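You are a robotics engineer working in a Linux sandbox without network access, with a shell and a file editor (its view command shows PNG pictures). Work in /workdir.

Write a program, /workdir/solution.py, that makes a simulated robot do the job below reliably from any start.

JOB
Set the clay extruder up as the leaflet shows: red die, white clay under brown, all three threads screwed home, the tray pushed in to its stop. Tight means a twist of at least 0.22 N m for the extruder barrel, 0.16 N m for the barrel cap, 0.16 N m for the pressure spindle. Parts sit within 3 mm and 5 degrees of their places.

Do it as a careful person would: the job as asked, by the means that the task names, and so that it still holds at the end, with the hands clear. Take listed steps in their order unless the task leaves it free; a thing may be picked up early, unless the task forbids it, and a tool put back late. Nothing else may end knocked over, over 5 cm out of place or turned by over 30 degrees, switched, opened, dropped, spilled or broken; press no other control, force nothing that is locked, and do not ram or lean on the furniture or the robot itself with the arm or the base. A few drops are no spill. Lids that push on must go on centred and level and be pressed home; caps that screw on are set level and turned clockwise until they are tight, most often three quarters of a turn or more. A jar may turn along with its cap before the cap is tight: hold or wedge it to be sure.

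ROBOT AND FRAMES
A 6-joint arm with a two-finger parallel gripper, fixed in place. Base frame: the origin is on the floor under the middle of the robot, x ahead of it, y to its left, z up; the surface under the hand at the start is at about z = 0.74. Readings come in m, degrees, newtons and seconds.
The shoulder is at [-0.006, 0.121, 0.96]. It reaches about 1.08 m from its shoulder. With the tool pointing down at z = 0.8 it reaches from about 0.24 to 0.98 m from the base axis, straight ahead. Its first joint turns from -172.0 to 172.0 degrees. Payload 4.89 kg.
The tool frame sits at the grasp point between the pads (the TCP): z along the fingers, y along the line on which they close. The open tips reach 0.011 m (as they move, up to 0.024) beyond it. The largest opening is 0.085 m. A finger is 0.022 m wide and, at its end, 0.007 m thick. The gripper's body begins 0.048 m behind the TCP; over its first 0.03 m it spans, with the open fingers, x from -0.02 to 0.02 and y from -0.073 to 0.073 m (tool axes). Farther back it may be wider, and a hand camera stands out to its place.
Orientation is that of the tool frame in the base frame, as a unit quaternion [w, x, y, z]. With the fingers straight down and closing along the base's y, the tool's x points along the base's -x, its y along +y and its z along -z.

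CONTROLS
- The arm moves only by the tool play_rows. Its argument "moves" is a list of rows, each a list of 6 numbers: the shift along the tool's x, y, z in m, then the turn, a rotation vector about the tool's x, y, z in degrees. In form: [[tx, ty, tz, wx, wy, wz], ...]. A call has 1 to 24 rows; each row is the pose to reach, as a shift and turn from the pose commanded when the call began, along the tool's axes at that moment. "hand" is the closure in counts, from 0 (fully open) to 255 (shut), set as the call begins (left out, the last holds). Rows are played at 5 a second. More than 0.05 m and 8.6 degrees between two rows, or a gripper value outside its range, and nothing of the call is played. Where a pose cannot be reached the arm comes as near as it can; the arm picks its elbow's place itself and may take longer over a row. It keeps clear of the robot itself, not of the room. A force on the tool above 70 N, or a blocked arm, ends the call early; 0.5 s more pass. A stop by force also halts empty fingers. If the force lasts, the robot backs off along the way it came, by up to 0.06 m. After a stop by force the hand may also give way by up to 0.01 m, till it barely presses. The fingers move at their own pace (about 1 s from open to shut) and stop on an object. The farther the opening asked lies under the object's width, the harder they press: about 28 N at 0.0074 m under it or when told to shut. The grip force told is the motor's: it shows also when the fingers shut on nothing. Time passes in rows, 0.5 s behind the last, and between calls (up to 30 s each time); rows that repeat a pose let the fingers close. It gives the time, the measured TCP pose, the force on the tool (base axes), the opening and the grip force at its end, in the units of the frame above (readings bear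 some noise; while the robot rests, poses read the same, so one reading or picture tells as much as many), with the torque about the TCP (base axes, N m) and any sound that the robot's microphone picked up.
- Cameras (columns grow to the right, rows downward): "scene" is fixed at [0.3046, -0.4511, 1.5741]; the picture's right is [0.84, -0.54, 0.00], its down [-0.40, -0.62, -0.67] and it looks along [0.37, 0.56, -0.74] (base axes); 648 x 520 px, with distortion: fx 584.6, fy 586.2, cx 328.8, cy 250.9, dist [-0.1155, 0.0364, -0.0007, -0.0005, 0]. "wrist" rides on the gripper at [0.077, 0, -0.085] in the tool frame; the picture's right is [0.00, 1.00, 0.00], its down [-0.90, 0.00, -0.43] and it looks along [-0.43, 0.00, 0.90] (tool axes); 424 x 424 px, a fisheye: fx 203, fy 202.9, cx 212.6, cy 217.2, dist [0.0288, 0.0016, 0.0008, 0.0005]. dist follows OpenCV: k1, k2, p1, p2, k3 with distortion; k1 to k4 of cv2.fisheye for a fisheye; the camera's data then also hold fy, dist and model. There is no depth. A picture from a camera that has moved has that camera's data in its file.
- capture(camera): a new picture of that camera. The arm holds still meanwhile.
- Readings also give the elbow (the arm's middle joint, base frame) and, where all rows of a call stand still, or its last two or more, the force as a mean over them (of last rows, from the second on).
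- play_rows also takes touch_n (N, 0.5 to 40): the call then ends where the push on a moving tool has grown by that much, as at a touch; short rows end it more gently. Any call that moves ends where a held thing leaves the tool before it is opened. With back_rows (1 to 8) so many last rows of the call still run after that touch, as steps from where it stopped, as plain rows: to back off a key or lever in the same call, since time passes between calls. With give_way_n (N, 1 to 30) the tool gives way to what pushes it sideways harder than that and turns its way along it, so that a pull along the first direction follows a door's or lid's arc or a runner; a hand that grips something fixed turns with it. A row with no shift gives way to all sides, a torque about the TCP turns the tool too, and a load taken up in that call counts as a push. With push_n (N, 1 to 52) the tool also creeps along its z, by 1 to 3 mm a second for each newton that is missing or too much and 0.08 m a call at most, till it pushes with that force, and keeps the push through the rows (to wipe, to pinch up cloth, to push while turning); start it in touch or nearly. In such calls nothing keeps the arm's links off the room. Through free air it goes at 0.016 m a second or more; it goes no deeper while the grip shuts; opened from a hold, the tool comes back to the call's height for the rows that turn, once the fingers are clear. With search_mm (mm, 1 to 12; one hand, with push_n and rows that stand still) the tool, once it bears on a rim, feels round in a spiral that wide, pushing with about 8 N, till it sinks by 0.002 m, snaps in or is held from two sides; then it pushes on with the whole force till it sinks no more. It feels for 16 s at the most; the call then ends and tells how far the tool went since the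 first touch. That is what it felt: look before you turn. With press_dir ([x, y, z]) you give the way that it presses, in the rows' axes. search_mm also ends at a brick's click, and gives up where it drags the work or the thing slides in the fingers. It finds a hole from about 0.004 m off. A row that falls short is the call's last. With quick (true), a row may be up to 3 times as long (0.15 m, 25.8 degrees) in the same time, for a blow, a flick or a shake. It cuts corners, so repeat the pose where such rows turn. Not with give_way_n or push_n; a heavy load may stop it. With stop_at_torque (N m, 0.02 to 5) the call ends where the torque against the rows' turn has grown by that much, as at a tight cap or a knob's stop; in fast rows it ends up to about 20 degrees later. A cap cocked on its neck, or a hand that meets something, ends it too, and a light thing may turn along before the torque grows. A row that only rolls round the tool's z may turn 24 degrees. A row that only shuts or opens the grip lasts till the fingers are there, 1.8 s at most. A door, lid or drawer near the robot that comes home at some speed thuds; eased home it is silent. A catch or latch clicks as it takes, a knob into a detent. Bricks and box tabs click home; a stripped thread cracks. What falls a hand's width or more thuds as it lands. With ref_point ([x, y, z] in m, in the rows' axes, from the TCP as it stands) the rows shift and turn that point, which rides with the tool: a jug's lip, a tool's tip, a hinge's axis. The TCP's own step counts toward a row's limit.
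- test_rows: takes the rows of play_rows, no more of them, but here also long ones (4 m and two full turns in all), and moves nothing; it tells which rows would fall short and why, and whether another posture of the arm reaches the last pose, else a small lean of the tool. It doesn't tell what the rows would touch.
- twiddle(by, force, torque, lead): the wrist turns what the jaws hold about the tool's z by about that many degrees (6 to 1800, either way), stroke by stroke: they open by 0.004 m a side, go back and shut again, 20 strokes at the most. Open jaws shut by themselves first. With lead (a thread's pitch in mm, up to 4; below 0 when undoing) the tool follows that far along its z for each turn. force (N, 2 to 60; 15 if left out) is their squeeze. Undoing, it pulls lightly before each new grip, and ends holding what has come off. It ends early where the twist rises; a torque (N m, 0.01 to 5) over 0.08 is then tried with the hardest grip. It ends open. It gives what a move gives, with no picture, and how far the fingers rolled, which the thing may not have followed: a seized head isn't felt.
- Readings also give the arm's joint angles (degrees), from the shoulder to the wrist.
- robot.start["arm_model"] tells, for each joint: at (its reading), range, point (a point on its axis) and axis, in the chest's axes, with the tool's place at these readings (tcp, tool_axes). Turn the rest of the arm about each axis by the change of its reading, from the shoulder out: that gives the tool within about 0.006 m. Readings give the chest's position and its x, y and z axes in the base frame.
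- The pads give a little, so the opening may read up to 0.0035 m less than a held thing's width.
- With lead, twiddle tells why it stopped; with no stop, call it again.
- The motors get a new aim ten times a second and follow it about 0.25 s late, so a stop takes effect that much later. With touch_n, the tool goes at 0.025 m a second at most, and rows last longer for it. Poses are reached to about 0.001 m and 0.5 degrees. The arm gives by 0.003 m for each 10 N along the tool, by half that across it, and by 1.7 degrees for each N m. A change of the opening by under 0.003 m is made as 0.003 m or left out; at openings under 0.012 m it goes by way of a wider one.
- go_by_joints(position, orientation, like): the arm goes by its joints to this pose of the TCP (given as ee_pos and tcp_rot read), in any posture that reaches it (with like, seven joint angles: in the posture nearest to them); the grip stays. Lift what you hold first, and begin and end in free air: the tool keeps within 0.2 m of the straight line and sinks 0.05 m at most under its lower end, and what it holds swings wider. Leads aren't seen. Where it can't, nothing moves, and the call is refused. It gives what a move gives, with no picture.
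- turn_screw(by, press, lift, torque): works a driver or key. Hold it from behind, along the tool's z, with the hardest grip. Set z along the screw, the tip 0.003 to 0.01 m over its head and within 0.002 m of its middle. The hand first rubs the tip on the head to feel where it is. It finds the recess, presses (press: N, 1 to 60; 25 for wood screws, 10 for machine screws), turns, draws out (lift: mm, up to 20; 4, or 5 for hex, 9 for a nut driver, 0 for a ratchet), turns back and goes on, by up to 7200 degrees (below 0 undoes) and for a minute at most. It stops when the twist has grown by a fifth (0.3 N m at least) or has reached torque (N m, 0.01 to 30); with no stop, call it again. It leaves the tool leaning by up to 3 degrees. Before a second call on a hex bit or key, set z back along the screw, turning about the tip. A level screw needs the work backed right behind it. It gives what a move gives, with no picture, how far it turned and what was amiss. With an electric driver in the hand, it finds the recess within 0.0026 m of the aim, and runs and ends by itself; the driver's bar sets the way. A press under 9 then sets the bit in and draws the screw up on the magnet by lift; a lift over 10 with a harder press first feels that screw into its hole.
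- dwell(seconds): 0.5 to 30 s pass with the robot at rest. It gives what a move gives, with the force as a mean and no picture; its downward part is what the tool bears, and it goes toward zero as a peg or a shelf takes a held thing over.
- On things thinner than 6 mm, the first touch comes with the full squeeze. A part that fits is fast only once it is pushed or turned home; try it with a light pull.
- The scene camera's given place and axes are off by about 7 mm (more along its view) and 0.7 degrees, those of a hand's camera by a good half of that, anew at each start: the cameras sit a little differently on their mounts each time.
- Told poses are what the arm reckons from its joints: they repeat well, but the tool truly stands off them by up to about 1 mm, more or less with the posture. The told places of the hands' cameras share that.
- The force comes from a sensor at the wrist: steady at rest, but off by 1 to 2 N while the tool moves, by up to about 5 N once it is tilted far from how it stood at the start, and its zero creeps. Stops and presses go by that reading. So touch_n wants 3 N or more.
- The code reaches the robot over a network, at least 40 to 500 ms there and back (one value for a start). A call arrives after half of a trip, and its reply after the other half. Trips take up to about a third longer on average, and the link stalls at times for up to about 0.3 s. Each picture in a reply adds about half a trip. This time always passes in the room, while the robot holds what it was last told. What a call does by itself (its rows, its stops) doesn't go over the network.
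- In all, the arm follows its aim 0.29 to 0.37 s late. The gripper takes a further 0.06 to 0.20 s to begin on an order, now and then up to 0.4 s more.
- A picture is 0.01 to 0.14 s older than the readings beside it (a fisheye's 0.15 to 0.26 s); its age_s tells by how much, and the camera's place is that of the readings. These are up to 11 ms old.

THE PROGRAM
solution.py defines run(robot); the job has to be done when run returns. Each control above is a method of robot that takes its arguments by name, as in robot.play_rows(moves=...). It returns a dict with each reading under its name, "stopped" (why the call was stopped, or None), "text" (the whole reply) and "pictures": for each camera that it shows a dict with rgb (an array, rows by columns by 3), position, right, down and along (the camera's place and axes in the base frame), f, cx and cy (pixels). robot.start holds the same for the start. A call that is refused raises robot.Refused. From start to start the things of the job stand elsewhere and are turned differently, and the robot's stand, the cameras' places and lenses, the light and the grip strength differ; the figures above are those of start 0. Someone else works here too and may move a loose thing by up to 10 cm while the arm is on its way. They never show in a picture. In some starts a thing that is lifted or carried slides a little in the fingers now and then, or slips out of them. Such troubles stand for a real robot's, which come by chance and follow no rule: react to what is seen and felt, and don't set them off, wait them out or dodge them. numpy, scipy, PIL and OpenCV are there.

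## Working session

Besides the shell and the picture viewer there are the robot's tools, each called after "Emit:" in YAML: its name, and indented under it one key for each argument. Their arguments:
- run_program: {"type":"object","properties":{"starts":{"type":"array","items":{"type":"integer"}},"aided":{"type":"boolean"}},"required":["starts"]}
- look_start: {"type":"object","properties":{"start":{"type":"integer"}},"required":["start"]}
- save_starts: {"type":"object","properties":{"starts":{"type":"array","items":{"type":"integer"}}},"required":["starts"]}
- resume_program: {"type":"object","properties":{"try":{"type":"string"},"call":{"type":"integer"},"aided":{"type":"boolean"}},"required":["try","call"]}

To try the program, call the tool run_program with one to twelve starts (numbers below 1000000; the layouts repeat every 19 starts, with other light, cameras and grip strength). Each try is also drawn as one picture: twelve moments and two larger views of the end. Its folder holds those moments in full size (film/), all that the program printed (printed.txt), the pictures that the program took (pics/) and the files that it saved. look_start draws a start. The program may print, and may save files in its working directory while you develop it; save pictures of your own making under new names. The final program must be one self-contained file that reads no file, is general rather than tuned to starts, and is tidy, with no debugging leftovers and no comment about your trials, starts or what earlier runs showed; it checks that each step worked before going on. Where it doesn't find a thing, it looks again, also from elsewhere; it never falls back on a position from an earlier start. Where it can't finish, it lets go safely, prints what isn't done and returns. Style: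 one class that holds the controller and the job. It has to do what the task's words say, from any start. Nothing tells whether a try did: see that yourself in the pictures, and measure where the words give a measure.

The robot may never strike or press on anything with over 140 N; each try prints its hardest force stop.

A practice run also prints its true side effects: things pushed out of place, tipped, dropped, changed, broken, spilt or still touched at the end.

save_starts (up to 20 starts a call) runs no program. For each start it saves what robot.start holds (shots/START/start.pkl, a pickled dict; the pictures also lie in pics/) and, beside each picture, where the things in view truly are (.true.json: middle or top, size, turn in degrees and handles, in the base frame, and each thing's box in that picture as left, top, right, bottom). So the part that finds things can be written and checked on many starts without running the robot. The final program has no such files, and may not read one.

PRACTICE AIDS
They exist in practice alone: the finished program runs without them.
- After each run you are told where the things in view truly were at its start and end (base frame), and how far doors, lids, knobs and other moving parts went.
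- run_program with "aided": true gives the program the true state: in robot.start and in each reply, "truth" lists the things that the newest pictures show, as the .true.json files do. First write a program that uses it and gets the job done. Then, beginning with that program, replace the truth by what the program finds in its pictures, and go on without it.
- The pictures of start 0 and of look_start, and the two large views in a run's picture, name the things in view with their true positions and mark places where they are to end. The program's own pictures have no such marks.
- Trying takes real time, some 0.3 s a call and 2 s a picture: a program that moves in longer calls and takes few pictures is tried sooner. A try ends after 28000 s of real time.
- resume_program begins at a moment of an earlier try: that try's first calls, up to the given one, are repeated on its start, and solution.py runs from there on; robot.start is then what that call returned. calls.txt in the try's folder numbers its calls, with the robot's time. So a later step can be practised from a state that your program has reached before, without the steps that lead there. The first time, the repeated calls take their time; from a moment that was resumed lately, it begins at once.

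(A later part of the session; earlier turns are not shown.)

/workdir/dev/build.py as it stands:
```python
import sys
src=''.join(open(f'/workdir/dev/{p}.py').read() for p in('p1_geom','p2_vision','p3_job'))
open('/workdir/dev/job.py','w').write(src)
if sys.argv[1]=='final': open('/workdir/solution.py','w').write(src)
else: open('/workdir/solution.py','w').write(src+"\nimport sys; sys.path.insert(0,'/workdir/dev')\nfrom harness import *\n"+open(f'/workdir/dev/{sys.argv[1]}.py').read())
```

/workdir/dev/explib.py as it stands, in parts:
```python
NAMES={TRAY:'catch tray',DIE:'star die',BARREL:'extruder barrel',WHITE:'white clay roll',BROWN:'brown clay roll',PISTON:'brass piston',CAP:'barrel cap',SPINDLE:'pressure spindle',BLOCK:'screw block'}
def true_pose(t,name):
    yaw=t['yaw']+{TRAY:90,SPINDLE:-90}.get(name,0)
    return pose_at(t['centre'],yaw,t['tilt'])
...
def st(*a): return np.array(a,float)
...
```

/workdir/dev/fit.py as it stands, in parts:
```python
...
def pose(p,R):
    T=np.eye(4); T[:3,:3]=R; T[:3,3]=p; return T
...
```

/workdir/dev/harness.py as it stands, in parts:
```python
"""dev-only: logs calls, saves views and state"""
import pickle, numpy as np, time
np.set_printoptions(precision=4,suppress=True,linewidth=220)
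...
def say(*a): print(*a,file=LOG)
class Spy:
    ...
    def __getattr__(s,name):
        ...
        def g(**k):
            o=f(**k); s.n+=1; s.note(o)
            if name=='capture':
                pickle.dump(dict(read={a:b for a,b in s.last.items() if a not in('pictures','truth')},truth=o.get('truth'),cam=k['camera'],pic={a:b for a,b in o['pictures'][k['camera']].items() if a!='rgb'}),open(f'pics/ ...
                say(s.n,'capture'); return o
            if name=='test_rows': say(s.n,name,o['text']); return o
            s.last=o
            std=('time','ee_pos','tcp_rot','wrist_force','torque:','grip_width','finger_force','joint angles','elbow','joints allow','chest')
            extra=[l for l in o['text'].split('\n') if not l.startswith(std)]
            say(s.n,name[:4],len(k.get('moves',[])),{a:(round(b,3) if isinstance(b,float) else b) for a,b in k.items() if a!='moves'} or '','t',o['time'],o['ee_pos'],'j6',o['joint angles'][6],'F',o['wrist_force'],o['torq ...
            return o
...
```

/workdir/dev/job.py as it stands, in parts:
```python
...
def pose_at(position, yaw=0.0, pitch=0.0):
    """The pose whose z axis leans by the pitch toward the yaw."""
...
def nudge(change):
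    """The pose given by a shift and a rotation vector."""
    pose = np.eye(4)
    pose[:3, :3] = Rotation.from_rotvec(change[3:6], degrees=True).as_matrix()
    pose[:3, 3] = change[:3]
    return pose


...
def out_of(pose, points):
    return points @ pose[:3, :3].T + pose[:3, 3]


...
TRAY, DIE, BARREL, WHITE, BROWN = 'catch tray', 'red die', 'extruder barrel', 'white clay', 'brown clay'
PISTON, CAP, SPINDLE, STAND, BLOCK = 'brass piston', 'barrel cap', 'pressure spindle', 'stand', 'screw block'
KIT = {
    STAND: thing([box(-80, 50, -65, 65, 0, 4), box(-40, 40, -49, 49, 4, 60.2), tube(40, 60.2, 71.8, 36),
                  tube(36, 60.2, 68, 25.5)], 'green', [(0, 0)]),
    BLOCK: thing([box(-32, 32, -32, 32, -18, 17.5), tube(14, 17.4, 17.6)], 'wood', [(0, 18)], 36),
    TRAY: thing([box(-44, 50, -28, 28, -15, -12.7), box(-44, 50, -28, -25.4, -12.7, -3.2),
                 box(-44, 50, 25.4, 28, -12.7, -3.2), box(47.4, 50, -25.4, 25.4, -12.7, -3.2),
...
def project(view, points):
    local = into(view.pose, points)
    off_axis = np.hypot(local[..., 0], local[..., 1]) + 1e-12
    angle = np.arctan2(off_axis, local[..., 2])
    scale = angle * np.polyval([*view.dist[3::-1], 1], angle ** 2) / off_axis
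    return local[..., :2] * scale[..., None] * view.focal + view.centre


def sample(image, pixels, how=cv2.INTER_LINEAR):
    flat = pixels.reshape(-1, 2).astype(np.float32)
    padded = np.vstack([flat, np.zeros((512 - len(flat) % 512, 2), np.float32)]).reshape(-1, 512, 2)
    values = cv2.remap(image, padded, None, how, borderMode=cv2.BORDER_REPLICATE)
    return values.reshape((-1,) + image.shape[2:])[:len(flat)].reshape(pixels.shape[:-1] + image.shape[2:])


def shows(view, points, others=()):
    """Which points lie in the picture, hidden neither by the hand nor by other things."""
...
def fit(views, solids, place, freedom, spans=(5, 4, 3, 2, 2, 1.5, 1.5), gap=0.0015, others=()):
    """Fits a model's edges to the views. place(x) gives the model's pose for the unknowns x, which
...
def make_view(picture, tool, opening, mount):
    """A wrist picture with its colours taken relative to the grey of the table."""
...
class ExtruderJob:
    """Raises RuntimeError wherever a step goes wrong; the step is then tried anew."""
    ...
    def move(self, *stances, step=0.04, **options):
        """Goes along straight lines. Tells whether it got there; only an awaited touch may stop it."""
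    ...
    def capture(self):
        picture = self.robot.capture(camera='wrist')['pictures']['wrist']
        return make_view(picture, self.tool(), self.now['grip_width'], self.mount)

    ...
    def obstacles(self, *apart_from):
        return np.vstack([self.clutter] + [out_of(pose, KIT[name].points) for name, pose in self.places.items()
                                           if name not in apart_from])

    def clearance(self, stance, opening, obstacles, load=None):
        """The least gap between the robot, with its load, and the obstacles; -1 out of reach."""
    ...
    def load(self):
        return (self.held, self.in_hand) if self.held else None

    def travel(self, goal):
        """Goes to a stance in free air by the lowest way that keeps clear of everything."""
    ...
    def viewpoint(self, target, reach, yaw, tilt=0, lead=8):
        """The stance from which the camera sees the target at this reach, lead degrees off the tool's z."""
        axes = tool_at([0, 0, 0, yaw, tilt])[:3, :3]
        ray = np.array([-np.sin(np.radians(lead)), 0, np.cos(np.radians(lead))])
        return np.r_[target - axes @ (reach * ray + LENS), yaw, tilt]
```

View /workdir/tmp/a.png

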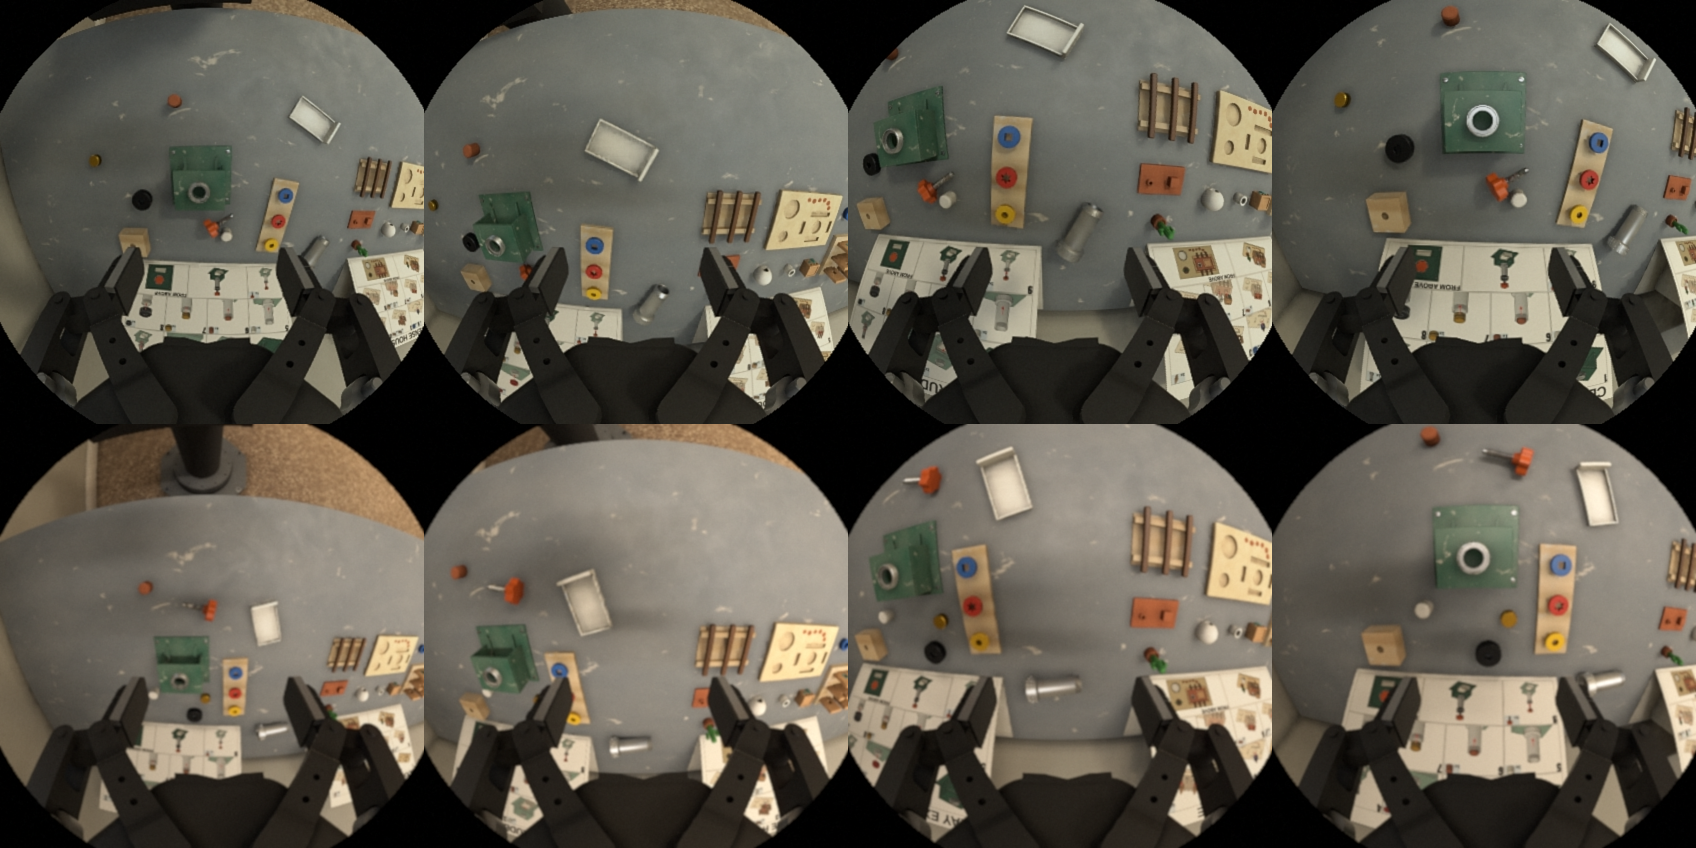

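```bash
cd /workdir; python3 - <<'E'
import pickle,numpy as np,cv2,glob,json
def pics(run):
    out=[]
    for f in sorted(glob.glob(f'runs/{run}/pics/*_wrist.json')):
        j=json.load(open(f)); out.append((f,np.array(j['position'])))
    return out
ims=[]
for run in ('012_start0','014_start0'):
    for f,p in pics(run):
        if abs(p[2]-1.037)<0.003 and abs(p[0]-0.661)<0.004 and '000_' not in f:
            im=cv2.imread(f.replace('.json','.png')); ims.append(cv2.resize(im[255:345,168:258],None,fx=3,fy=3,interpolation=cv2.INTER_CUBIC)); print(f)
ims=ims[:5]
row2=[]
for f,p in pics('014_start0'):
    if abs(p[0]-0.48)<0.02 and abs(p[1]+0.03)<0.01:
        im=cv2.imread(f.replace('.json','.png')); print(f,p); row2.append(cv2.resize(im[175:265,168:258],None,fx=3,fy=3,interpolation=cv2.INTER_CUBIC))
while len(row2)<len(ims): row2.append(np.zeros_like(ims[0]))
cv2.imwrite('tmp/a.png',np.vstack([np.hstack(ims),np.hstack(row2[:len(ims)])]))
E
```

```text
runs/012_start0/pics/162_wrist.json
runs/012_start0/pics/181_wrist.json
runs/012_start0/pics/201_wrist.json
runs/014_start0/pics/239_wrist.json
runs/014_start0/pics/258_wrist.json
runs/014_start0/pics/242_wrist.json [ 0.4953 -0.0296  0.8974]
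runs/014_start0/pics/245_wrist.json [ 0.4731 -0.0288  0.9058]
runs/014_start0/pics/249_wrist.json [ 0.4732 -0.0286  0.8963]
```

View /workdir/tmp/a.png

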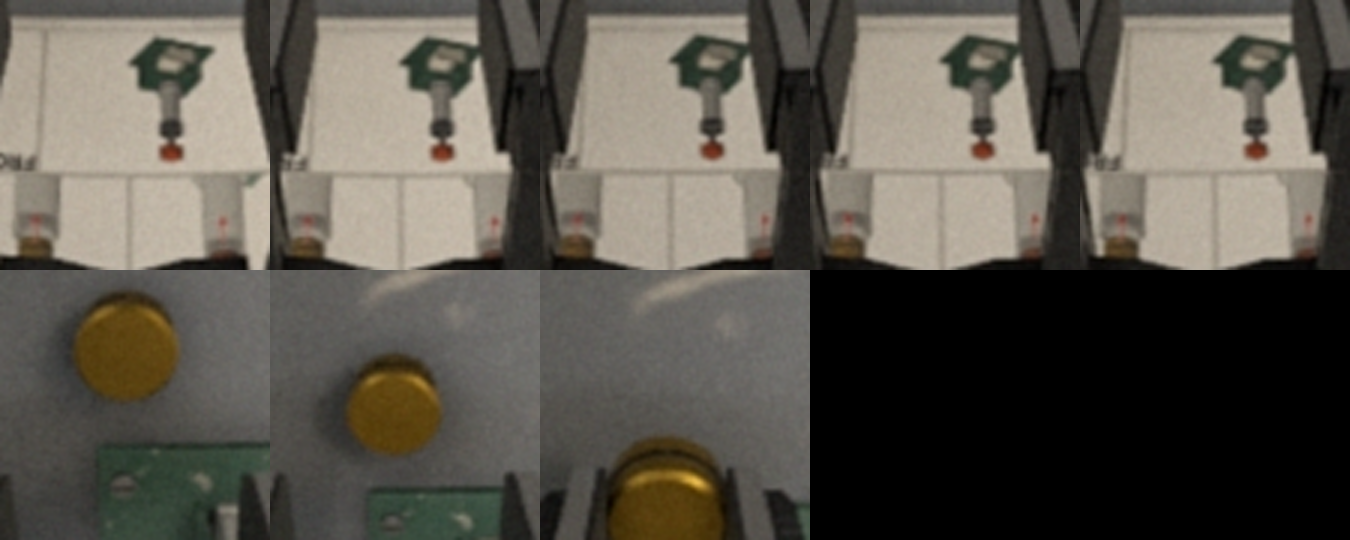

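```bash
cd /workdir; python3 - <<'E'
import numpy as np,cv2
fs=['012_start0/pics/162','012_start0/pics/181','012_start0/pics/201','014_start0/pics/239','014_start0/pics/258']
cv2.imwrite('tmp/a.png',np.hstack([cv2.resize(cv2.imread(f'runs/{f}_wrist.png')[88:178,168:258],None,fx=3,fy=3,interpolation=cv2.INTER_CUBIC) for f in fs]))
E
```

```text
(no output)
```

View /workdir/tmp/a.png

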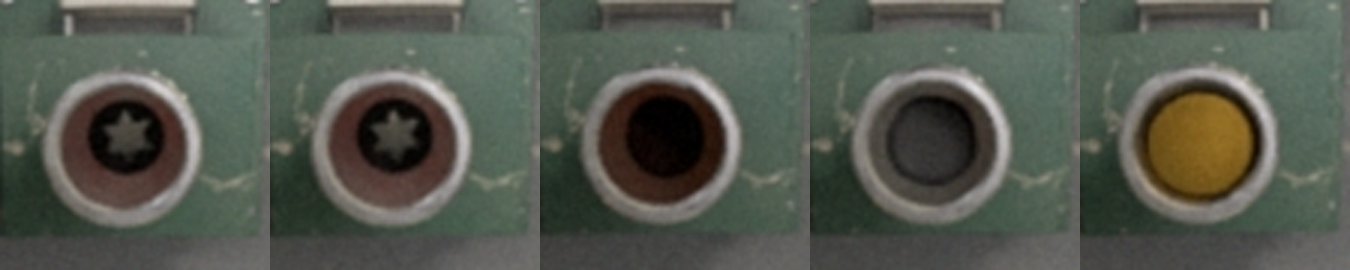

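```bash
cd /workdir; python3 - <<'E'
p='dev/harness.py'; s=open(p).read()
s=s.replace("pic={a:b for a,b in o['pictures'][k['camera']].items() if a!='rgb'})","pic={a:b for a,b in o['pictures'][k['camera']].items() if a!='rgb'},png=cv2.imencode('.png',np.asarray(o['pictures'][k['camera']]['rgb'],np.uint8))[1])")
s=s.replace("import pickle, numpy as np, time","import pickle, numpy as np, time, cv2")
open(p,'w').write(s)
E
cat > dev/e4.py <<'E'
exec(open('/workdir/dev/explib.py').read())
def run(robot):
    r=Spy(robot); j=ExtruderJob(r)
    j.move(st(0.55,0.03,1.08,0,0)); v=j.capture()
    X,Y=np.meshgrid(np.arange(.4,.95,.003),np.arange(-.3,.35,.003),indexing='ij')
    rgb=sample(v.rgb,project(v,np.stack([X,Y,X*0+0.78],-1)))+1e-3
    m=((rgb[...,1]/rgb[...,0]>1.18)&(rgb[...,1]/rgb[...,2]>1.03)&(rgb[...,1]>.25)).astype(np.uint8)
    m=cv2.morphologyEx(m,cv2.MORPH_CLOSE,np.ones((5,5))); n,L,S,C=cv2.connectedComponentsWithStats(m); k=1+S[1:,4].argmax()
    c=np.array([X[L==k].mean()+0.025,Y[L==k].mean(),0.74]); say('guess',c)
    j.places[STAND]=pose_at(c)
    j.clutter=np.array([(c[0]+0.215+0.35*z,y,0.74+z) for z in np.arange(0,0.27,0.01) for y in np.arange(-0.3,0.7,0.01)])
    V=[]
    for d,yaw,tilt in [(0.18,0,30),(0.18,70,15),(0.18,135,0),(0.23,70,-15),(0.23,-70,-15),(0.18,-140,0),(0.18,-70,15),(0.18,0,0)]:
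        j.travel(j.viewpoint(c+(-0.015,0,0.06),d,yaw,tilt)); V.append(j.capture())
    for dx,dy in [(-.13,-.02),(-.13,-.28),(.13,-.28),(.13,-.02),(.13,.24),(-.13,.24)]:
        for back in np.arange(0,.2,.02):
            s=np.r_[c+(dx+0.077-back,dy,0.215),0,0]
            if j.clearance(s,0.085,j.obstacles())>0.025: break
        j.travel(s); j.capture()
E
python3 dev/build.py e4
```

```text
(no output)
```

Emit:
run_program:
  starts: [19,20,21,22,23,24,25,26,27,28]
  aided: true

```text
start 19: the program ran to its end; ended at 45 s after 30 calls; force stops 0; side effects: none; picture: runs/016_start19/film.png
truly, at the start (base frame, m): star die middle [0.632, 0.142, 0.762], turned -84.0 degrees; white clay roll middle [0.775, 0.05, 0.754], turned 10.0 degrees; brown clay roll middle [0.818, 0.125, 0.754], turned 77.0 degrees; brass piston middle [0.844, -0.252, 0.748], turned 148.0 degrees; catch tray middle [0.637, 0.318, 0.755], turned -160.0 degrees; extruder barrel middle [0.849, 0.313, 0.762], turned -156.0 degrees; barrel cap middle [0.613, -0.156, 0.75], turned 177.0 degrees; pressure spindle middle [0.694, -0.11, 0.761], turned 1.0 degrees; screw block middle [0.81, -0.145, 0.758], turned -90.0 degrees; square die middle [0.568, 0.135, 0.762], turned -84.0 degrees; die board middle [0.632, 0.142, 0.749], turned -84.0 degrees; coil die middle [0.695, 0.149, 0.762], turned -84.0 degrees
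truly, at the end (base frame, m): star die middle [0.632, 0.142, 0.762], turned -84.0 degrees; white clay roll middle [0.775, 0.05, 0.754], turned 10.0 degrees; brown clay roll middle [0.818, 0.125, 0.754], turned 77.0 degrees; brass piston middle [0.844, -0.252, 0.748], turned 148.0 degrees; catch tray middle [0.637, 0.318, 0.755], turned -160.0 degrees; extruder barrel middle [0.849, 0.313, 0.762], turned -156.0 degrees; barrel cap middle [0.613, -0.156, 0.75], turned 177.0 degrees; pressure spindle middle [0.694, -0.11, 0.761], turned 1.0 degrees; square die middle [0.568, 0.135, 0.762], turned -84.0 degrees; coil die middle [0.695, 0.149, 0.762], turned -84.0 degrees; die board middle [0.632, 0.142, 0.749], turned -84.0 degrees; roof beam middle [0.632, 0.427, 0.759], turned 0.0 degrees; roof beam middle [0.632, 0.465, 0.759], turned 0.0 degrees; ribbed drying board middle [0.632, 0.465, 0.747], turned -90.0 degrees; roof beam middle [0.632, 0.503, 0.759], turned 0.0 degrees; flat roof middle [0.755, 0.465, 0.75], turned -90.0 degrees

start 20: the program ran to its end; ended at 41 s after 30 calls; force stops 0; side effects: none; picture: runs/016_start20/film.png
truly, at the start (base frame, m): star die middle [0.649, 0.201, 0.762], turned -98.0 degrees; white clay roll middle [0.687, 0.082, 0.754], turned 163.0 degrees; brown clay roll middle [0.392, -0.023, 0.754], turned -178.0 degrees; brass piston middle [0.501, -0.217, 0.748], turned -30.0 degrees; catch tray middle [0.417, 0.263, 0.755], turned 152.0 degrees; extruder barrel middle [0.747, 0.322, 0.762], turned 153.0 degrees; barrel cap middle [0.6, -0.111, 0.75], turned -7.0 degrees; pressure spindle middle [0.655, 0.068, 0.755], turned -126.0 degrees; square die middle [0.586, 0.21, 0.762], turned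 -98.0 degrees; screw block middle [0.71, -0.145, 0.758], turned -90.0 degrees; die board middle [0.649, 0.201, 0.749], turned -98.0 degrees; coil die middle [0.713, 0.193, 0.762], turned -98.0 degrees; extruder leaflet middle [0.878, 0.035, 0.873], turned -92.0 degrees
truly, at the end (base frame, m): star die middle [0.649, 0.201, 0.762], turned -98.0 degrees; white clay roll middle [0.687, 0.082, 0.754], turned 163.0 degrees; brown clay roll middle [0.392, -0.023, 0.754], turned -178.0 degrees; brass piston middle [0.501, -0.217, 0.748], turned -30.0 degrees; catch tray middle [0.417, 0.263, 0.755], turned 152.0 degrees; extruder barrel middle [0.747, 0.322, 0.762], turned 153.0 degrees; barrel cap middle [0.6, -0.111, 0.75], turned -7.0 degrees; pressure spindle middle [0.655, 0.068, 0.755], turned -126.0 degrees; square die middle [0.586, 0.21, 0.762], turned -98.0 degrees; die board middle [0.649, 0.201, 0.749], turned -98.0 degrees; roof beam middle [0.532, 0.427, 0.759], turned 0.0 degrees; coil die middle [0.713, 0.193, 0.762], turned -98.0 degrees; roof beam middle [0.532, 0.465, 0.759], turned 0.0 degrees; ribbed drying board middle [0.532, 0.465, 0.747], turned -90.0 degrees; roof beam middle [0.532, 0.503, 0.759], turned 0.0 degrees; flat roof middle [0.655, 0.465, 0.75], turned -90.0 degrees

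start 21: the program ran to its end; ended at 47 s after 30 calls; force stops 0; side effects: none; picture: runs/016_start21/film.png
truly, at the start (base frame, m): star die middle [0.787, 0.106, 0.762], turned -88.0 degrees; white clay roll middle [0.796, -0.11, 0.754], turned -137.0 degrees; brown clay roll middle [0.517, -0.091, 0.754], turned -82.0 degrees; brass piston middle [0.815, 0.028, 0.748], turned 39.0 degrees; catch tray middle [0.599, 0.167, 0.755], turned -74.0 degrees; extruder barrel middle [0.946, 0.236, 0.762], turned 94.0 degrees; barrel cap middle [0.881, -0.005, 0.75], turned 9.0 degrees; pressure spindle middle [0.561, 0.019, 0.761], turned 166.0 degrees
truly, at the end (base frame, m): star die middle [0.787, 0.106, 0.762], turned -88.0 degrees; white clay roll middle [0.796, -0.11, 0.754], turned -137.0 degrees; brown clay roll middle [0.517, -0.091, 0.754], turned -82.0 degrees; brass piston middle [0.815, 0.028, 0.748], turned 39.0 degrees; catch tray middle [0.599, 0.167, 0.755], turned -74.0 degrees; extruder barrel middle [0.946, 0.236, 0.762], turned 94.0 degrees; pressure spindle middle [0.561, 0.019, 0.761], turned 166.0 degrees; square die middle [0.723, 0.104, 0.762], turned -88.0 degrees; roof beam middle [0.682, 0.377, 0.759], turned 0.0 degrees; die board middle [0.787, 0.106, 0.749], turned -88.0 degrees; roof beam middle [0.682, 0.415, 0.759], turned 0.0 degrees; ribbed drying board middle [0.682, 0.415, 0.747], turned -90.0 degrees; coil die middle [0.851, 0.108, 0.762], turned -88.0 degrees; roof beam middle [0.682, 0.453, 0.759], turned 0.0 degrees; flat roof middle [0.805, 0.415, 0.75], turned -90.0 degrees; clay cactus middle [0.885, 0.42, 0.774], turned -90.0 degrees

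start 22: the program ran to its end; ended at 51 s after 30 calls; force stops 0; side effects: none; picture: runs/016_start22/film.png
truly, at the start (base frame, m): star die middle [0.778, 0.186, 0.762], turned -100.0 degrees; white clay roll middle [0.809, 0.087, 0.754], turned -47.0 degrees; brown clay roll middle [0.704, -0.165, 0.754], turned -170.0 degrees; brass piston middle [0.674, -0.214, 0.748], turned -137.0 degrees; catch tray middle [0.552, 0.15, 0.755], turned 63.0 degrees; extruder barrel middle [0.816, 0.002, 0.762], turned -147.0 degrees; barrel cap middle [0.555, -0.037, 0.75], turned -14.0 degrees; pressure spindle middle [0.775, -0.335, 0.761], turned 87.0 degrees; square die middle [0.716, 0.198, 0.762], turned -100.0 degrees; roof beam middle [0.682, 0.377, 0.759], turned 0.0 degrees; roof beam middle [0.682, 0.415, 0.759], turned 0.0 degrees; die board middle [0.778, 0.186, 0.749], turned -100.0 degrees; ribbed drying board middle [0.682, 0.415, 0.747], turned -90.0 degrees; roof beam middle [0.682, 0.453, 0.759], turned 0.0 degrees; coil die middle [0.841, 0.175, 0.762], turned -100.0 degrees
truly, at the end (base frame, m): star die middle [0.778, 0.186, 0.762], turned -100.0 degrees; white clay roll middle [0.809, 0.087, 0.754], turned -47.0 degrees; brown clay roll middle [0.704, -0.165, 0.754], turned -170.0 degrees; brass piston middle [0.674, -0.214, 0.748], turned -137.0 degrees; catch tray middle [0.552, 0.15, 0.755], turned 63.0 degrees; extruder barrel middle [0.816, 0.002, 0.762], turned -147.0 degrees; barrel cap middle [0.555, -0.037, 0.75], turned -14.0 degrees; pressure spindle middle [0.775, -0.335, 0.761], turned 87.0 degrees; square die middle [0.716, 0.198, 0.762], turned -100.0 degrees; die board middle [0.778, 0.186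, 0.749], turned -100.0 degrees; roof beam middle [0.682, 0.377, 0.759], turned 0.0 degrees; coil die middle [0.841, 0.175, 0.762], turned -100.0 degrees; roof beam middle [0.682, 0.415, 0.759], turned 0.0 degrees; ribbed drying board middle [0.682, 0.415, 0.747], turned -90.0 degrees; roof beam middle [0.682, 0.453, 0.759], turned 0.0 degrees; flat roof middle [0.805, 0.415, 0.75], turned -90.0 degrees

start 23: the program ran to its end; ended at 48 s after 30 calls; force stops 0; side effects: none; picture: runs/016_start23/film.png
truly, at the start (base frame, m): star die middle [0.773, 0.24, 0.762], turned -94.0 degrees; white clay roll middle [0.784, 0.147, 0.754], turned 118.0 degrees; brown clay roll middle [0.82, -0.016, 0.754], turned -130.0 degrees; brass piston middle [0.446, -0.015, 0.748], turned -41.0 degrees; catch tray middle [0.499, 0.083, 0.755], turned 14.0 degrees; extruder barrel middle [0.735, 0.372, 0.762], turned -124.0 degrees; barrel cap middle [0.695, -0.201, 0.75], turned -130.0 degrees; pressure spindle middle [0.65, -0.053, 0.761], turned 38.0 degrees
truly, at the end (base frame, m): star die middle [0.773, 0.24, 0.762], turned -94.0 degrees; brown clay roll middle [0.82, -0.016, 0.754], turned -130.0 degrees; brass piston middle [0.446, -0.015, 0.748], turned -41.0 degrees; catch tray middle [0.499, 0.083, 0.755], turned 14.0 degrees; extruder barrel middle [0.735, 0.372, 0.762], turned -124.0 degrees; barrel cap middle [0.695, -0.201, 0.75], turned -130.0 degrees; pressure spindle middle [0.65, -0.053, 0.761], turned 38.0 degrees; square die middle [0.71, 0.245, 0.762], turned -94.0 degrees; roof beam middle [0.632, 0.477, 0.759], turned 0.0 degrees; die board middle [0.773, 0.24, 0.749], turned -94.0 degrees; roof beam middle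 [0.632, 0.515, 0.759], turned 0.0 degrees; ribbed drying board middle [0.632, 0.515, 0.747], turned -90.0 degrees; coil die middle [0.837, 0.235, 0.762], turned -94.0 degrees; roof beam middle [0.632, 0.553, 0.759], turned 0.0 degrees; flat roof middle [0.755, 0.515, 0.75], turned -90.0 degrees; clay cactus middle [0.835, 0.52, 0.774], turned -90.0 degrees

start 24: the program ran to its end; ended at 48 s after 30 calls; force stops 0; side effects: none; picture: runs/016_start24/film.png
truly, at the start (base frame, m): star die middle [0.688, 0.122, 0.762], turned -85.0 degrees; white clay roll middle [0.758, -0.011, 0.754], turned 69.0 degrees; brown clay roll middle [0.708, -0.028, 0.754], turned -46.0 degrees; brass piston middle [0.693, -0.146, 0.748], turned -60.0 degrees; catch tray middle [0.443, 0.026, 0.755], turned -127.0 degrees; extruder barrel middle [0.764, 0.222, 0.762], turned 4.0 degrees; barrel cap middle [0.75, -0.339, 0.75], turned -130.0 degrees; pressure spindle middle [0.599, -0.163, 0.761], turned -45.0 degrees
truly, at the end (base frame, m): star die middle [0.688, 0.122, 0.762], turned -85.0 degrees; brown clay roll middle [0.708, -0.028, 0.754], turned -46.0 degrees; brass piston middle [0.693, -0.146, 0.748], turned -60.0 degrees; catch tray middle [0.443, 0.026, 0.755], turned -127.0 degrees; extruder barrel middle [0.764, 0.222, 0.762], turned 4.0 degrees; barrel cap middle [0.75, -0.339, 0.75], turned -130.0 degrees; pressure spindle middle [0.599, -0.163, 0.761], turned -45.0 degrees; square die middle [0.625, 0.116, 0.762], turned -85.0 degrees; die board middle [0.688, 0.122, 0.749], turned -85.0 degrees; roof beam middle [0.582, 0.327, 0.759], turned 0.0 degrees; coil die middle [0.752, 0.128, 0.762], turned -85.0 degrees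; roof beam middle [0.582, 0.365, 0.759], turned 0.0 degrees; ribbed drying board middle [0.582, 0.365, 0.747], turned -90.0 degrees; roof beam middle [0.582, 0.403, 0.759], turned 0.0 degrees; flat roof middle [0.705, 0.365, 0.75], turned -90.0 degrees; clay cactus middle [0.785, 0.37, 0.774], turned -90.0 degrees

start 25: the program ran to its end; ended at 41 s after 30 calls; force stops 0; side effects: none; picture: runs/016_start25/film.png
truly, at the start (base frame, m): star die middle [0.732, 0.235, 0.762], turned -95.0 degrees; white clay roll middle [0.607, -0.148, 0.754], turned -105.0 degrees; brown clay roll middle [0.499, 0.055, 0.754], turned -125.0 degrees; brass piston middle [0.723, -0.014, 0.748], turned 45.0 degrees; catch tray middle [0.558, 0.313, 0.755], turned 115.0 degrees; extruder barrel middle [0.828, 0.396, 0.762], turned 156.0 degrees; barrel cap middle [0.8, 0.097, 0.75], turned 175.0 degrees; pressure spindle middle [0.583, 0.118, 0.766], turned 133.0 degrees; roof beam middle [0.632, 0.477, 0.759], turned 0.0 degrees; roof beam middle [0.632, 0.515, 0.759], turned 0.0 degrees; square die middle [0.668, 0.241, 0.762], turned -95.0 degrees; ribbed drying board middle [0.632, 0.515, 0.747], turned -90.0 degrees; roof beam middle [0.632, 0.553, 0.759], turned 0.0 degrees; die board middle [0.732, 0.235, 0.749], turned -95.0 degrees
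truly, at the end (base frame, m): star die middle [0.732, 0.235, 0.762], turned -95.0 degrees; white clay roll middle [0.607, -0.148, 0.754], turned -105.0 degrees; brown clay roll middle [0.499, 0.055, 0.754], turned -125.0 degrees; brass piston middle [0.723, -0.014, 0.748], turned 45.0 degrees; catch tray middle [0.558, 0.313, 0.755], turned 115.0 degrees; extruder barrel middle [0.828, 0.396, 0.762], turned 156.0 degrees; barrel cap middle [0.8, 0.097, 0.75], turned 175.0 degrees; pressure spindle middle [0.583, 0.118, 0.766], turned 133.0 degrees; square die middle [0.668, 0.241, 0.762], turned -95.0 degrees; die board middle [0.732, 0.235, 0.749], turned -95.0 degrees; roof beam middle [0.632, 0.477, 0.759], turned 0.0 degrees; coil die middle [0.796, 0.229, 0.762], turned -95.0 degrees; roof beam middle [0.632, 0.515, 0.759], turned 0.0 degrees; ribbed drying board middle [0.632, 0.515, 0.747], turned -90.0 degrees; roof beam middle [0.632, 0.553, 0.759], turned 0.0 degrees; flat roof middle [0.755, 0.515, 0.75], turned -90.0 degrees

start 26: the program ran to its end; ended at 48 s after 30 calls; force stops 0; side effects: none; picture: runs/016_start26/film.png
truly, at the start (base frame, m): star die middle [0.574, 0.119, 0.762], turned -95.0 degrees; white clay roll middle [0.419, -0.077, 0.754], turned -22.0 degrees; brown clay roll middle [0.77, -0.13, 0.754], turned -84.0 degrees; brass piston middle [0.655, -0.178, 0.748], turned -130.0 degrees; catch tray middle [0.755, 0.191, 0.755], turned -136.0 degrees; extruder barrel middle [0.746, -0.008, 0.762], turned 32.0 degrees; barrel cap middle [0.629, -0.294, 0.75], turned 96.0 degrees; pressure spindle middle [0.493, -0.031, 0.755], turned 28.0 degrees; screw block middle [0.76, -0.245, 0.758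], turned -90.0 degrees; square die middle [0.51, 0.125, 0.762], turned -95.0 degrees; die board middle [0.574, 0.119, 0.749], turned -95.0 degrees; coil die middle [0.637, 0.114, 0.762], turned -95.0 degrees
truly, at the end (base frame, m): star die middle [0.574, 0.119, 0.762], turned -95.0 degrees; white clay roll middle [0.419, -0.077, 0.754], turned -22.0 degrees; brown clay roll middle [0.77, -0.13, 0.754], turned -84.0 degrees; brass piston middle [0.655, -0.178, 0.748], turned -130.0 degrees; catch tray middle [0.755, 0.191, 0.755], turned -136.0 degrees; extruder barrel middle [0.746, -0.008, 0.762], turned 32.0 degrees; barrel cap middle [0.629, -0.294, 0.75], turned 96.0 degrees; pressure spindle middle [0.493, -0.031, 0.755], turned 28.0 degrees; square die middle [0.51, 0.125, 0.762], turned -95.0 degrees; coil die middle [0.637, 0.114, 0.762], turned -95.0 degrees; die board middle [0.574, 0.119, 0.749], turned -95.0 degrees; roof beam middle [0.582, 0.327, 0.759], turned 0.0 degrees; roof beam middle [0.582, 0.365, 0.759], turned 0.0 degrees; ribbed drying board middle [0.582, 0.365, 0.747], turned -90.0 degrees; roof beam middle [0.582, 0.403, 0.759], turned 0.0 degrees; flat roof middle [0.705, 0.365, 0.75], turned -90.0 degrees

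start 27: the program ran to its end; ended at 52 s after 30 calls; force stops 0; side effects: none; picture: runs/016_start27/film.png
truly, at the start (base frame, m): star die middle [0.587, 0.213, 0.762], turned -111.0 degrees; white clay roll middle [0.644, -0.191, 0.754], turned -111.0 degrees; brown clay roll middle [0.637, -0.103, 0.754], turned -108.0 degrees; brass piston middle [0.524, -0.044, 0.748], turned 128.0 degrees; catch tray middle [0.781, -0.003, 0.755], turned 14.0 degrees; extruder barrel middle [0.756, 0.295, 0.762], turned -139.0 degrees; barrel cap middle [0.725, -0.289, 0.75], turned -113.0 degrees; pressure spindle middle [0.598, -0.27, 0.761], turned 60.0 degrees; square die middle [0.528, 0.236, 0.762], turned -111.0 degrees; die board middle [0.587, 0.213, 0.749], turned -111.0 degrees; roof beam middle [0.632, 0.427, 0.759], turned 0.0 degrees; coil die middle [0.647, 0.19, 0.762], turned -111.0 degrees
truly, at the end (base frame, m): star die middle [0.587, 0.213, 0.762], turned -111.0 degrees; white clay roll middle [0.644, -0.191, 0.754], turned -111.0 degrees; brown clay roll middle [0.637, -0.103, 0.754], turned -108.0 degrees; brass piston middle [0.524, -0.044, 0.748], turned 128.0 degrees; catch tray middle [0.781, -0.003, 0.755], turned 14.0 degrees; extruder barrel middle [0.756, 0.295, 0.762], turned -139.0 degrees; barrel cap middle [0.725, -0.289, 0.75], turned -113.0 degrees; pressure spindle middle [0.598, -0.27, 0.761], turned 60.0 degrees; coil die middle [0.647, 0.19, 0.762], turned -111.0 degrees; square die middle [0.528, 0.236, 0.762], turned -111.0 degrees; die board middle [0.587, 0.213, 0.749], turned -111.0 degrees; roof beam middle [0.632, 0.427, 0.759], turned 0.0 degrees; roof beam middle [0.632, 0.465,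 0.759], turned 0.0 degrees; ribbed drying board middle [0.632, 0.465, 0.747], turned -90.0 degrees; roof beam middle [0.632, 0.503, 0.759], turned 0.0 degrees; flat roof middle [0.755, 0.465, 0.75], turned -90.0 degrees

start 28: the program ran to its end; ended at 40 s after 30 calls; force stops 0; side effects: none; picture: runs/016_start28/film.png
truly, at the start (base frame, m): star die middle [0.795, 0.3, 0.762], turned -100.0 degrees; white clay roll middle [0.703, -0.194, 0.754], turned -82.0 degrees; brown clay roll middle [0.577, 0.144, 0.754], turned 8.0 degrees; brass piston middle [0.6, 0.0, 0.748], turned -84.0 degrees; catch tray middle [0.812, 0.454, 0.755], turned -87.0 degrees; extruder barrel middle [0.854, 0.133, 0.762], turned 92.0 degrees; barrel cap middle [0.625, -0.137, 0.75], turned 51.0 degrees; pressure spindle middle [0.723, -0.031, 0.761], turned 64.0 degrees; square die middle [0.732, 0.311, 0.762], turned -100.0 degrees; die board middle [0.795, 0.3, 0.749], turned -100.0 degrees; coil die middle [0.858, 0.29, 0.762], turned -100.0 degrees
truly, at the end (base frame, m): star die middle [0.795, 0.3, 0.762], turned -100.0 degrees; white clay roll middle [0.703, -0.194, 0.754], turned -82.0 degrees; brown clay roll middle [0.577, 0.144, 0.754], turned 8.0 degrees; brass piston middle [0.6, 0.0, 0.748], turned -84.0 degrees; catch tray middle [0.812, 0.454, 0.755], turned -87.0 degrees; extruder barrel middle [0.854, 0.133, 0.762], turned 92.0 degrees; barrel cap middle [0.625, -0.137, 0.75], turned 51.0 degrees; pressure spindle middle [0.723, -0.031, 0.761], turned 64.0 degrees; square die middle [0.732, 0.311, 0.762], turned -100.0 degrees; die board middle [0.795, 0.3, 0.749], turned -100.0 degrees; roof beam middle [0.682,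 0.527, 0.759], turned 0.0 degrees; coil die middle [0.858, 0.29, 0.762], turned -100.0 degrees; roof beam middle [0.682, 0.565, 0.759], turned 0.0 degrees; ribbed drying board middle [0.682, 0.565, 0.747], turned -90.0 degrees; roof beam middle [0.682, 0.603, 0.759], turned 0.0 degrees; flat roof middle [0.805, 0.565, 0.75], turned -90.0 degrees
```

```bash
cd /workdir
cat > dev/data.py <<'E'
import pickle,sys,glob,time; sys.path.insert(0,'/workdir/dev')
from job import *
np.set_printoptions(precision=3,suppress=True,linewidth=200)
exec(open('/workdir/dev/explib.py').read())
def load(run,mount=np.zeros(6),only=None):
    V=[];T={}
    for f in sorted(glob.glob(f'/workdir/runs/{run}/pics/*.pkl')):
        if only and int(f[-7:-4]) not in only: continue
        d=pickle.load(open(f,'rb')); p=dict(d['pic'],rgb=cv2.imdecode(d['png'],1)); r=d['read']
        tool=pose_at(r['ee_pos']); tool[:3,:3]=Rotation.from_quat(np.roll(r['tcp_rot'],-1)).as_matrix()
        v=make_view(p,tool,r['grip_width'],mount); v.raw=p['rgb']; v.n=int(f[-7:-4]); V.append(v)
        for t in d['truth'] or []: T[t['name']]=t
    return V,T
def calib(V,c):
    def place(x):
        for v in V: v.pose=v.told@nudge(x[4:])
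        return pose_at(c+x[:3],x[3])
    return fit(V[1:9],KIT[STAND].solids,place,[.01,.01,.002,5]+[.004]*3+[.4]*3,spans=(8,6,5,4,3,3,2,2,1.5,1.5),gap=0.0025)
def calibrated(s):
    import os
    V,T=load(f'016_start{s}'); f=f'/workdir/tmp/cal{s}.pkl'
    if not os.path.exists(f):
        c=np.array(open(f'/workdir/runs/016_start{s}/log.txt').read().split('guess [')[1].split(']')[0].split(),float)
        o=calib(V,c); o.c=c; pickle.dump(o,open(f,'wb'))
    o=pickle.load(open(f,'rb'))
    for v in V: v.pose=v.told@nudge(o.x[4:])
    return V,T,o
E
cat > dev/t8.py <<'E'
from data import *
C={}
ims=[]
for s in range(19,29):
    V,T,o=calibrated(s); print(s,'guess err',(o.c-o.pose[:3,3])*1000,o.pose[:3,3]*1000,'yaw %.2f'%o.x[3],'mount',o.x[4:7]*1000,o.x[7:],round(o.support,2)); ims.append(V[12].raw)
    for n in list(NAMES)+[STAND]:
        if n==STAND: P=o.pose; pts=np.array([[-.06,.045,.004],[.0,.035,.06],[0,-.035,.06]])
        elif NAMES[n] in T:
            P=true_pose(T[NAMES[n]],n); k=KIT[n]
            pts={SPINDLE:[[0,0,.026]],BARREL:[[0,0,0],[0,0,.02]],TRAY:[[0,0,-.013],[.02,0,-.013]],BLOCK:[[.02,0,.018],[-.02,0,.018]]}.get(n,[[d,e,k.length/2] for d,e in np.array([[1,0],[-1,0],[0,1],[0,-1]])*k.width*(.33 if n in(DIE,CAP) else .2)])
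        else: continue
        W=out_of(P,np.array(pts,float))
        for v in V[9:]:
            ray=v.pose[:3,3]-W[0]
            if ray[2]/np.linalg.norm(ray)>.8 and shows(v,W).all():
                c=np.log(sample(v.rgb,project(v,W)).mean(0)+.05)-np.log(1.05); C.setdefault(n,[]).append([c.mean(),c[0]-c[1],c[1]-c[2]])
for n,c in C.items(): c=np.array(c); print(f'{n:18}',len(c),'med',np.median(c,0),'lo',np.percentile(c,3,0),'hi',np.percentile(c,97,0))
cv2.imwrite('tmp/a.png',cv2.resize(np.vstack([np.hstack(ims[:5]),np.hstack(ims[5:])]),None,fx=.8,fy=.8,interpolation=cv2.INTER_AREA)[...,::-1])
E
python3 dev/t8.py
```

```text
19 guess err [ 1.876 -5.491 -0.545] [665.424  24.891 740.545] yaw -0.39 mount [ 2.487 -1.139 -2.85 ] [-0.224  0.266  0.367] 0.85
20 guess err [-0.233 -6.73   0.887] [565.933  24.53  739.113] yaw 0.04 mount [ 4.266 -0.438  4.556] [-1.029 -0.102  0.25 ] 0.47
21 guess err [-9.418  3.082 -0.223] [714.118 -25.682 740.223] yaw 0.25 mount [ 0.35   2.704 -3.757] [-0.571  0.054  0.085] 0.79
22 guess err [ 0.592  8.19  -0.016] [714.708 -24.79  740.016] yaw 0.45 mount [-3.293 -1.77   1.21 ] [-0.497 -0.057 -0.135] 0.84
23 guess err [ 2.873 -2.857 -0.007] [665.227  75.257 740.007] yaw -0.04 mount [-0.901  0.323 -4.673] [-0.112  0.068  0.161] 0.9
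24 guess err [5.112 3.751 0.062] [614.788 -74.851 739.938] yaw 0.60 mount [-1.445  0.644  1.465] [ 0.037  0.57  -0.482] 0.86
25 guess err [ 3.276 -4.593 -9.628] [665.024  67.993 749.628] yaw -0.06 mount [-0.155  5.619 -8.197] [-0.187  0.906  0.161] 0.39
26 guess err [3.261 3.152 0.567] [615.439 -75.252 739.433] yaw -0.49 mount [-1.353  2.1    4.747] [0.073 0.304 0.127] 0.81
27 guess err [-2.071  0.951  0.816] [665.571  23.849 739.184] yaw -0.40 mount [-3.35   1.753 -1.715] [-0.379  0.137  0.11 ] 0.78
28 guess err [-0.355 -8.864 -0.037] [713.855 125.564 740.037] yaw 0.56 mount [ 0.971 -0.244  7.025] [-0.123  0.654 -0.532] 0.87
catch tray         13 med [0.526 0.019 0.036] lo [ 0.428 -0.001  0.01 ] hi [0.799 0.039 0.046]
red die            18 med [-0.161  0.835  0.076] lo [-0.709  0.666  0.029] hi [0.059 1.064 0.224]
extruder barrel    12 med [ 0.456  0.011 -0.034] lo [ 0.005 -0.018 -0.065] hi [0.68  0.023 0.003]
white clay         16 med [0.568 0.04  0.025] lo [ 0.348  0.031 -0.005] hi [0.759 0.055 0.057]
brown clay         15 med [-0.182  0.545  0.349] lo [-0.473  0.512  0.334] hi [-0.081  0.57   0.43 ]
brass piston       19 med [-0.056  0.267  1.075] lo [-0.878  0.076  0.628] hi [0.737 0.306 1.434]
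barrel cap         16 med [-0.927  0.012 -0.05 ] lo [-1.662 -0.036 -0.087] hi [-0.302  0.074  0.076]
pressure spindle   20 med [-0.389  0.779  0.656] lo [-0.883  0.003 -0.028] hi [0.112 0.925 1.009]
screw block        20 med [0.32  0.147 0.212] lo [0.075 0.117 0.164] hi [0.553 0.181 0.241]
stand              20 med [-0.369 -0.226  0.156] lo [-0.611 -0.249  0.134] hi [-0.186 -0.037  0.245]
```

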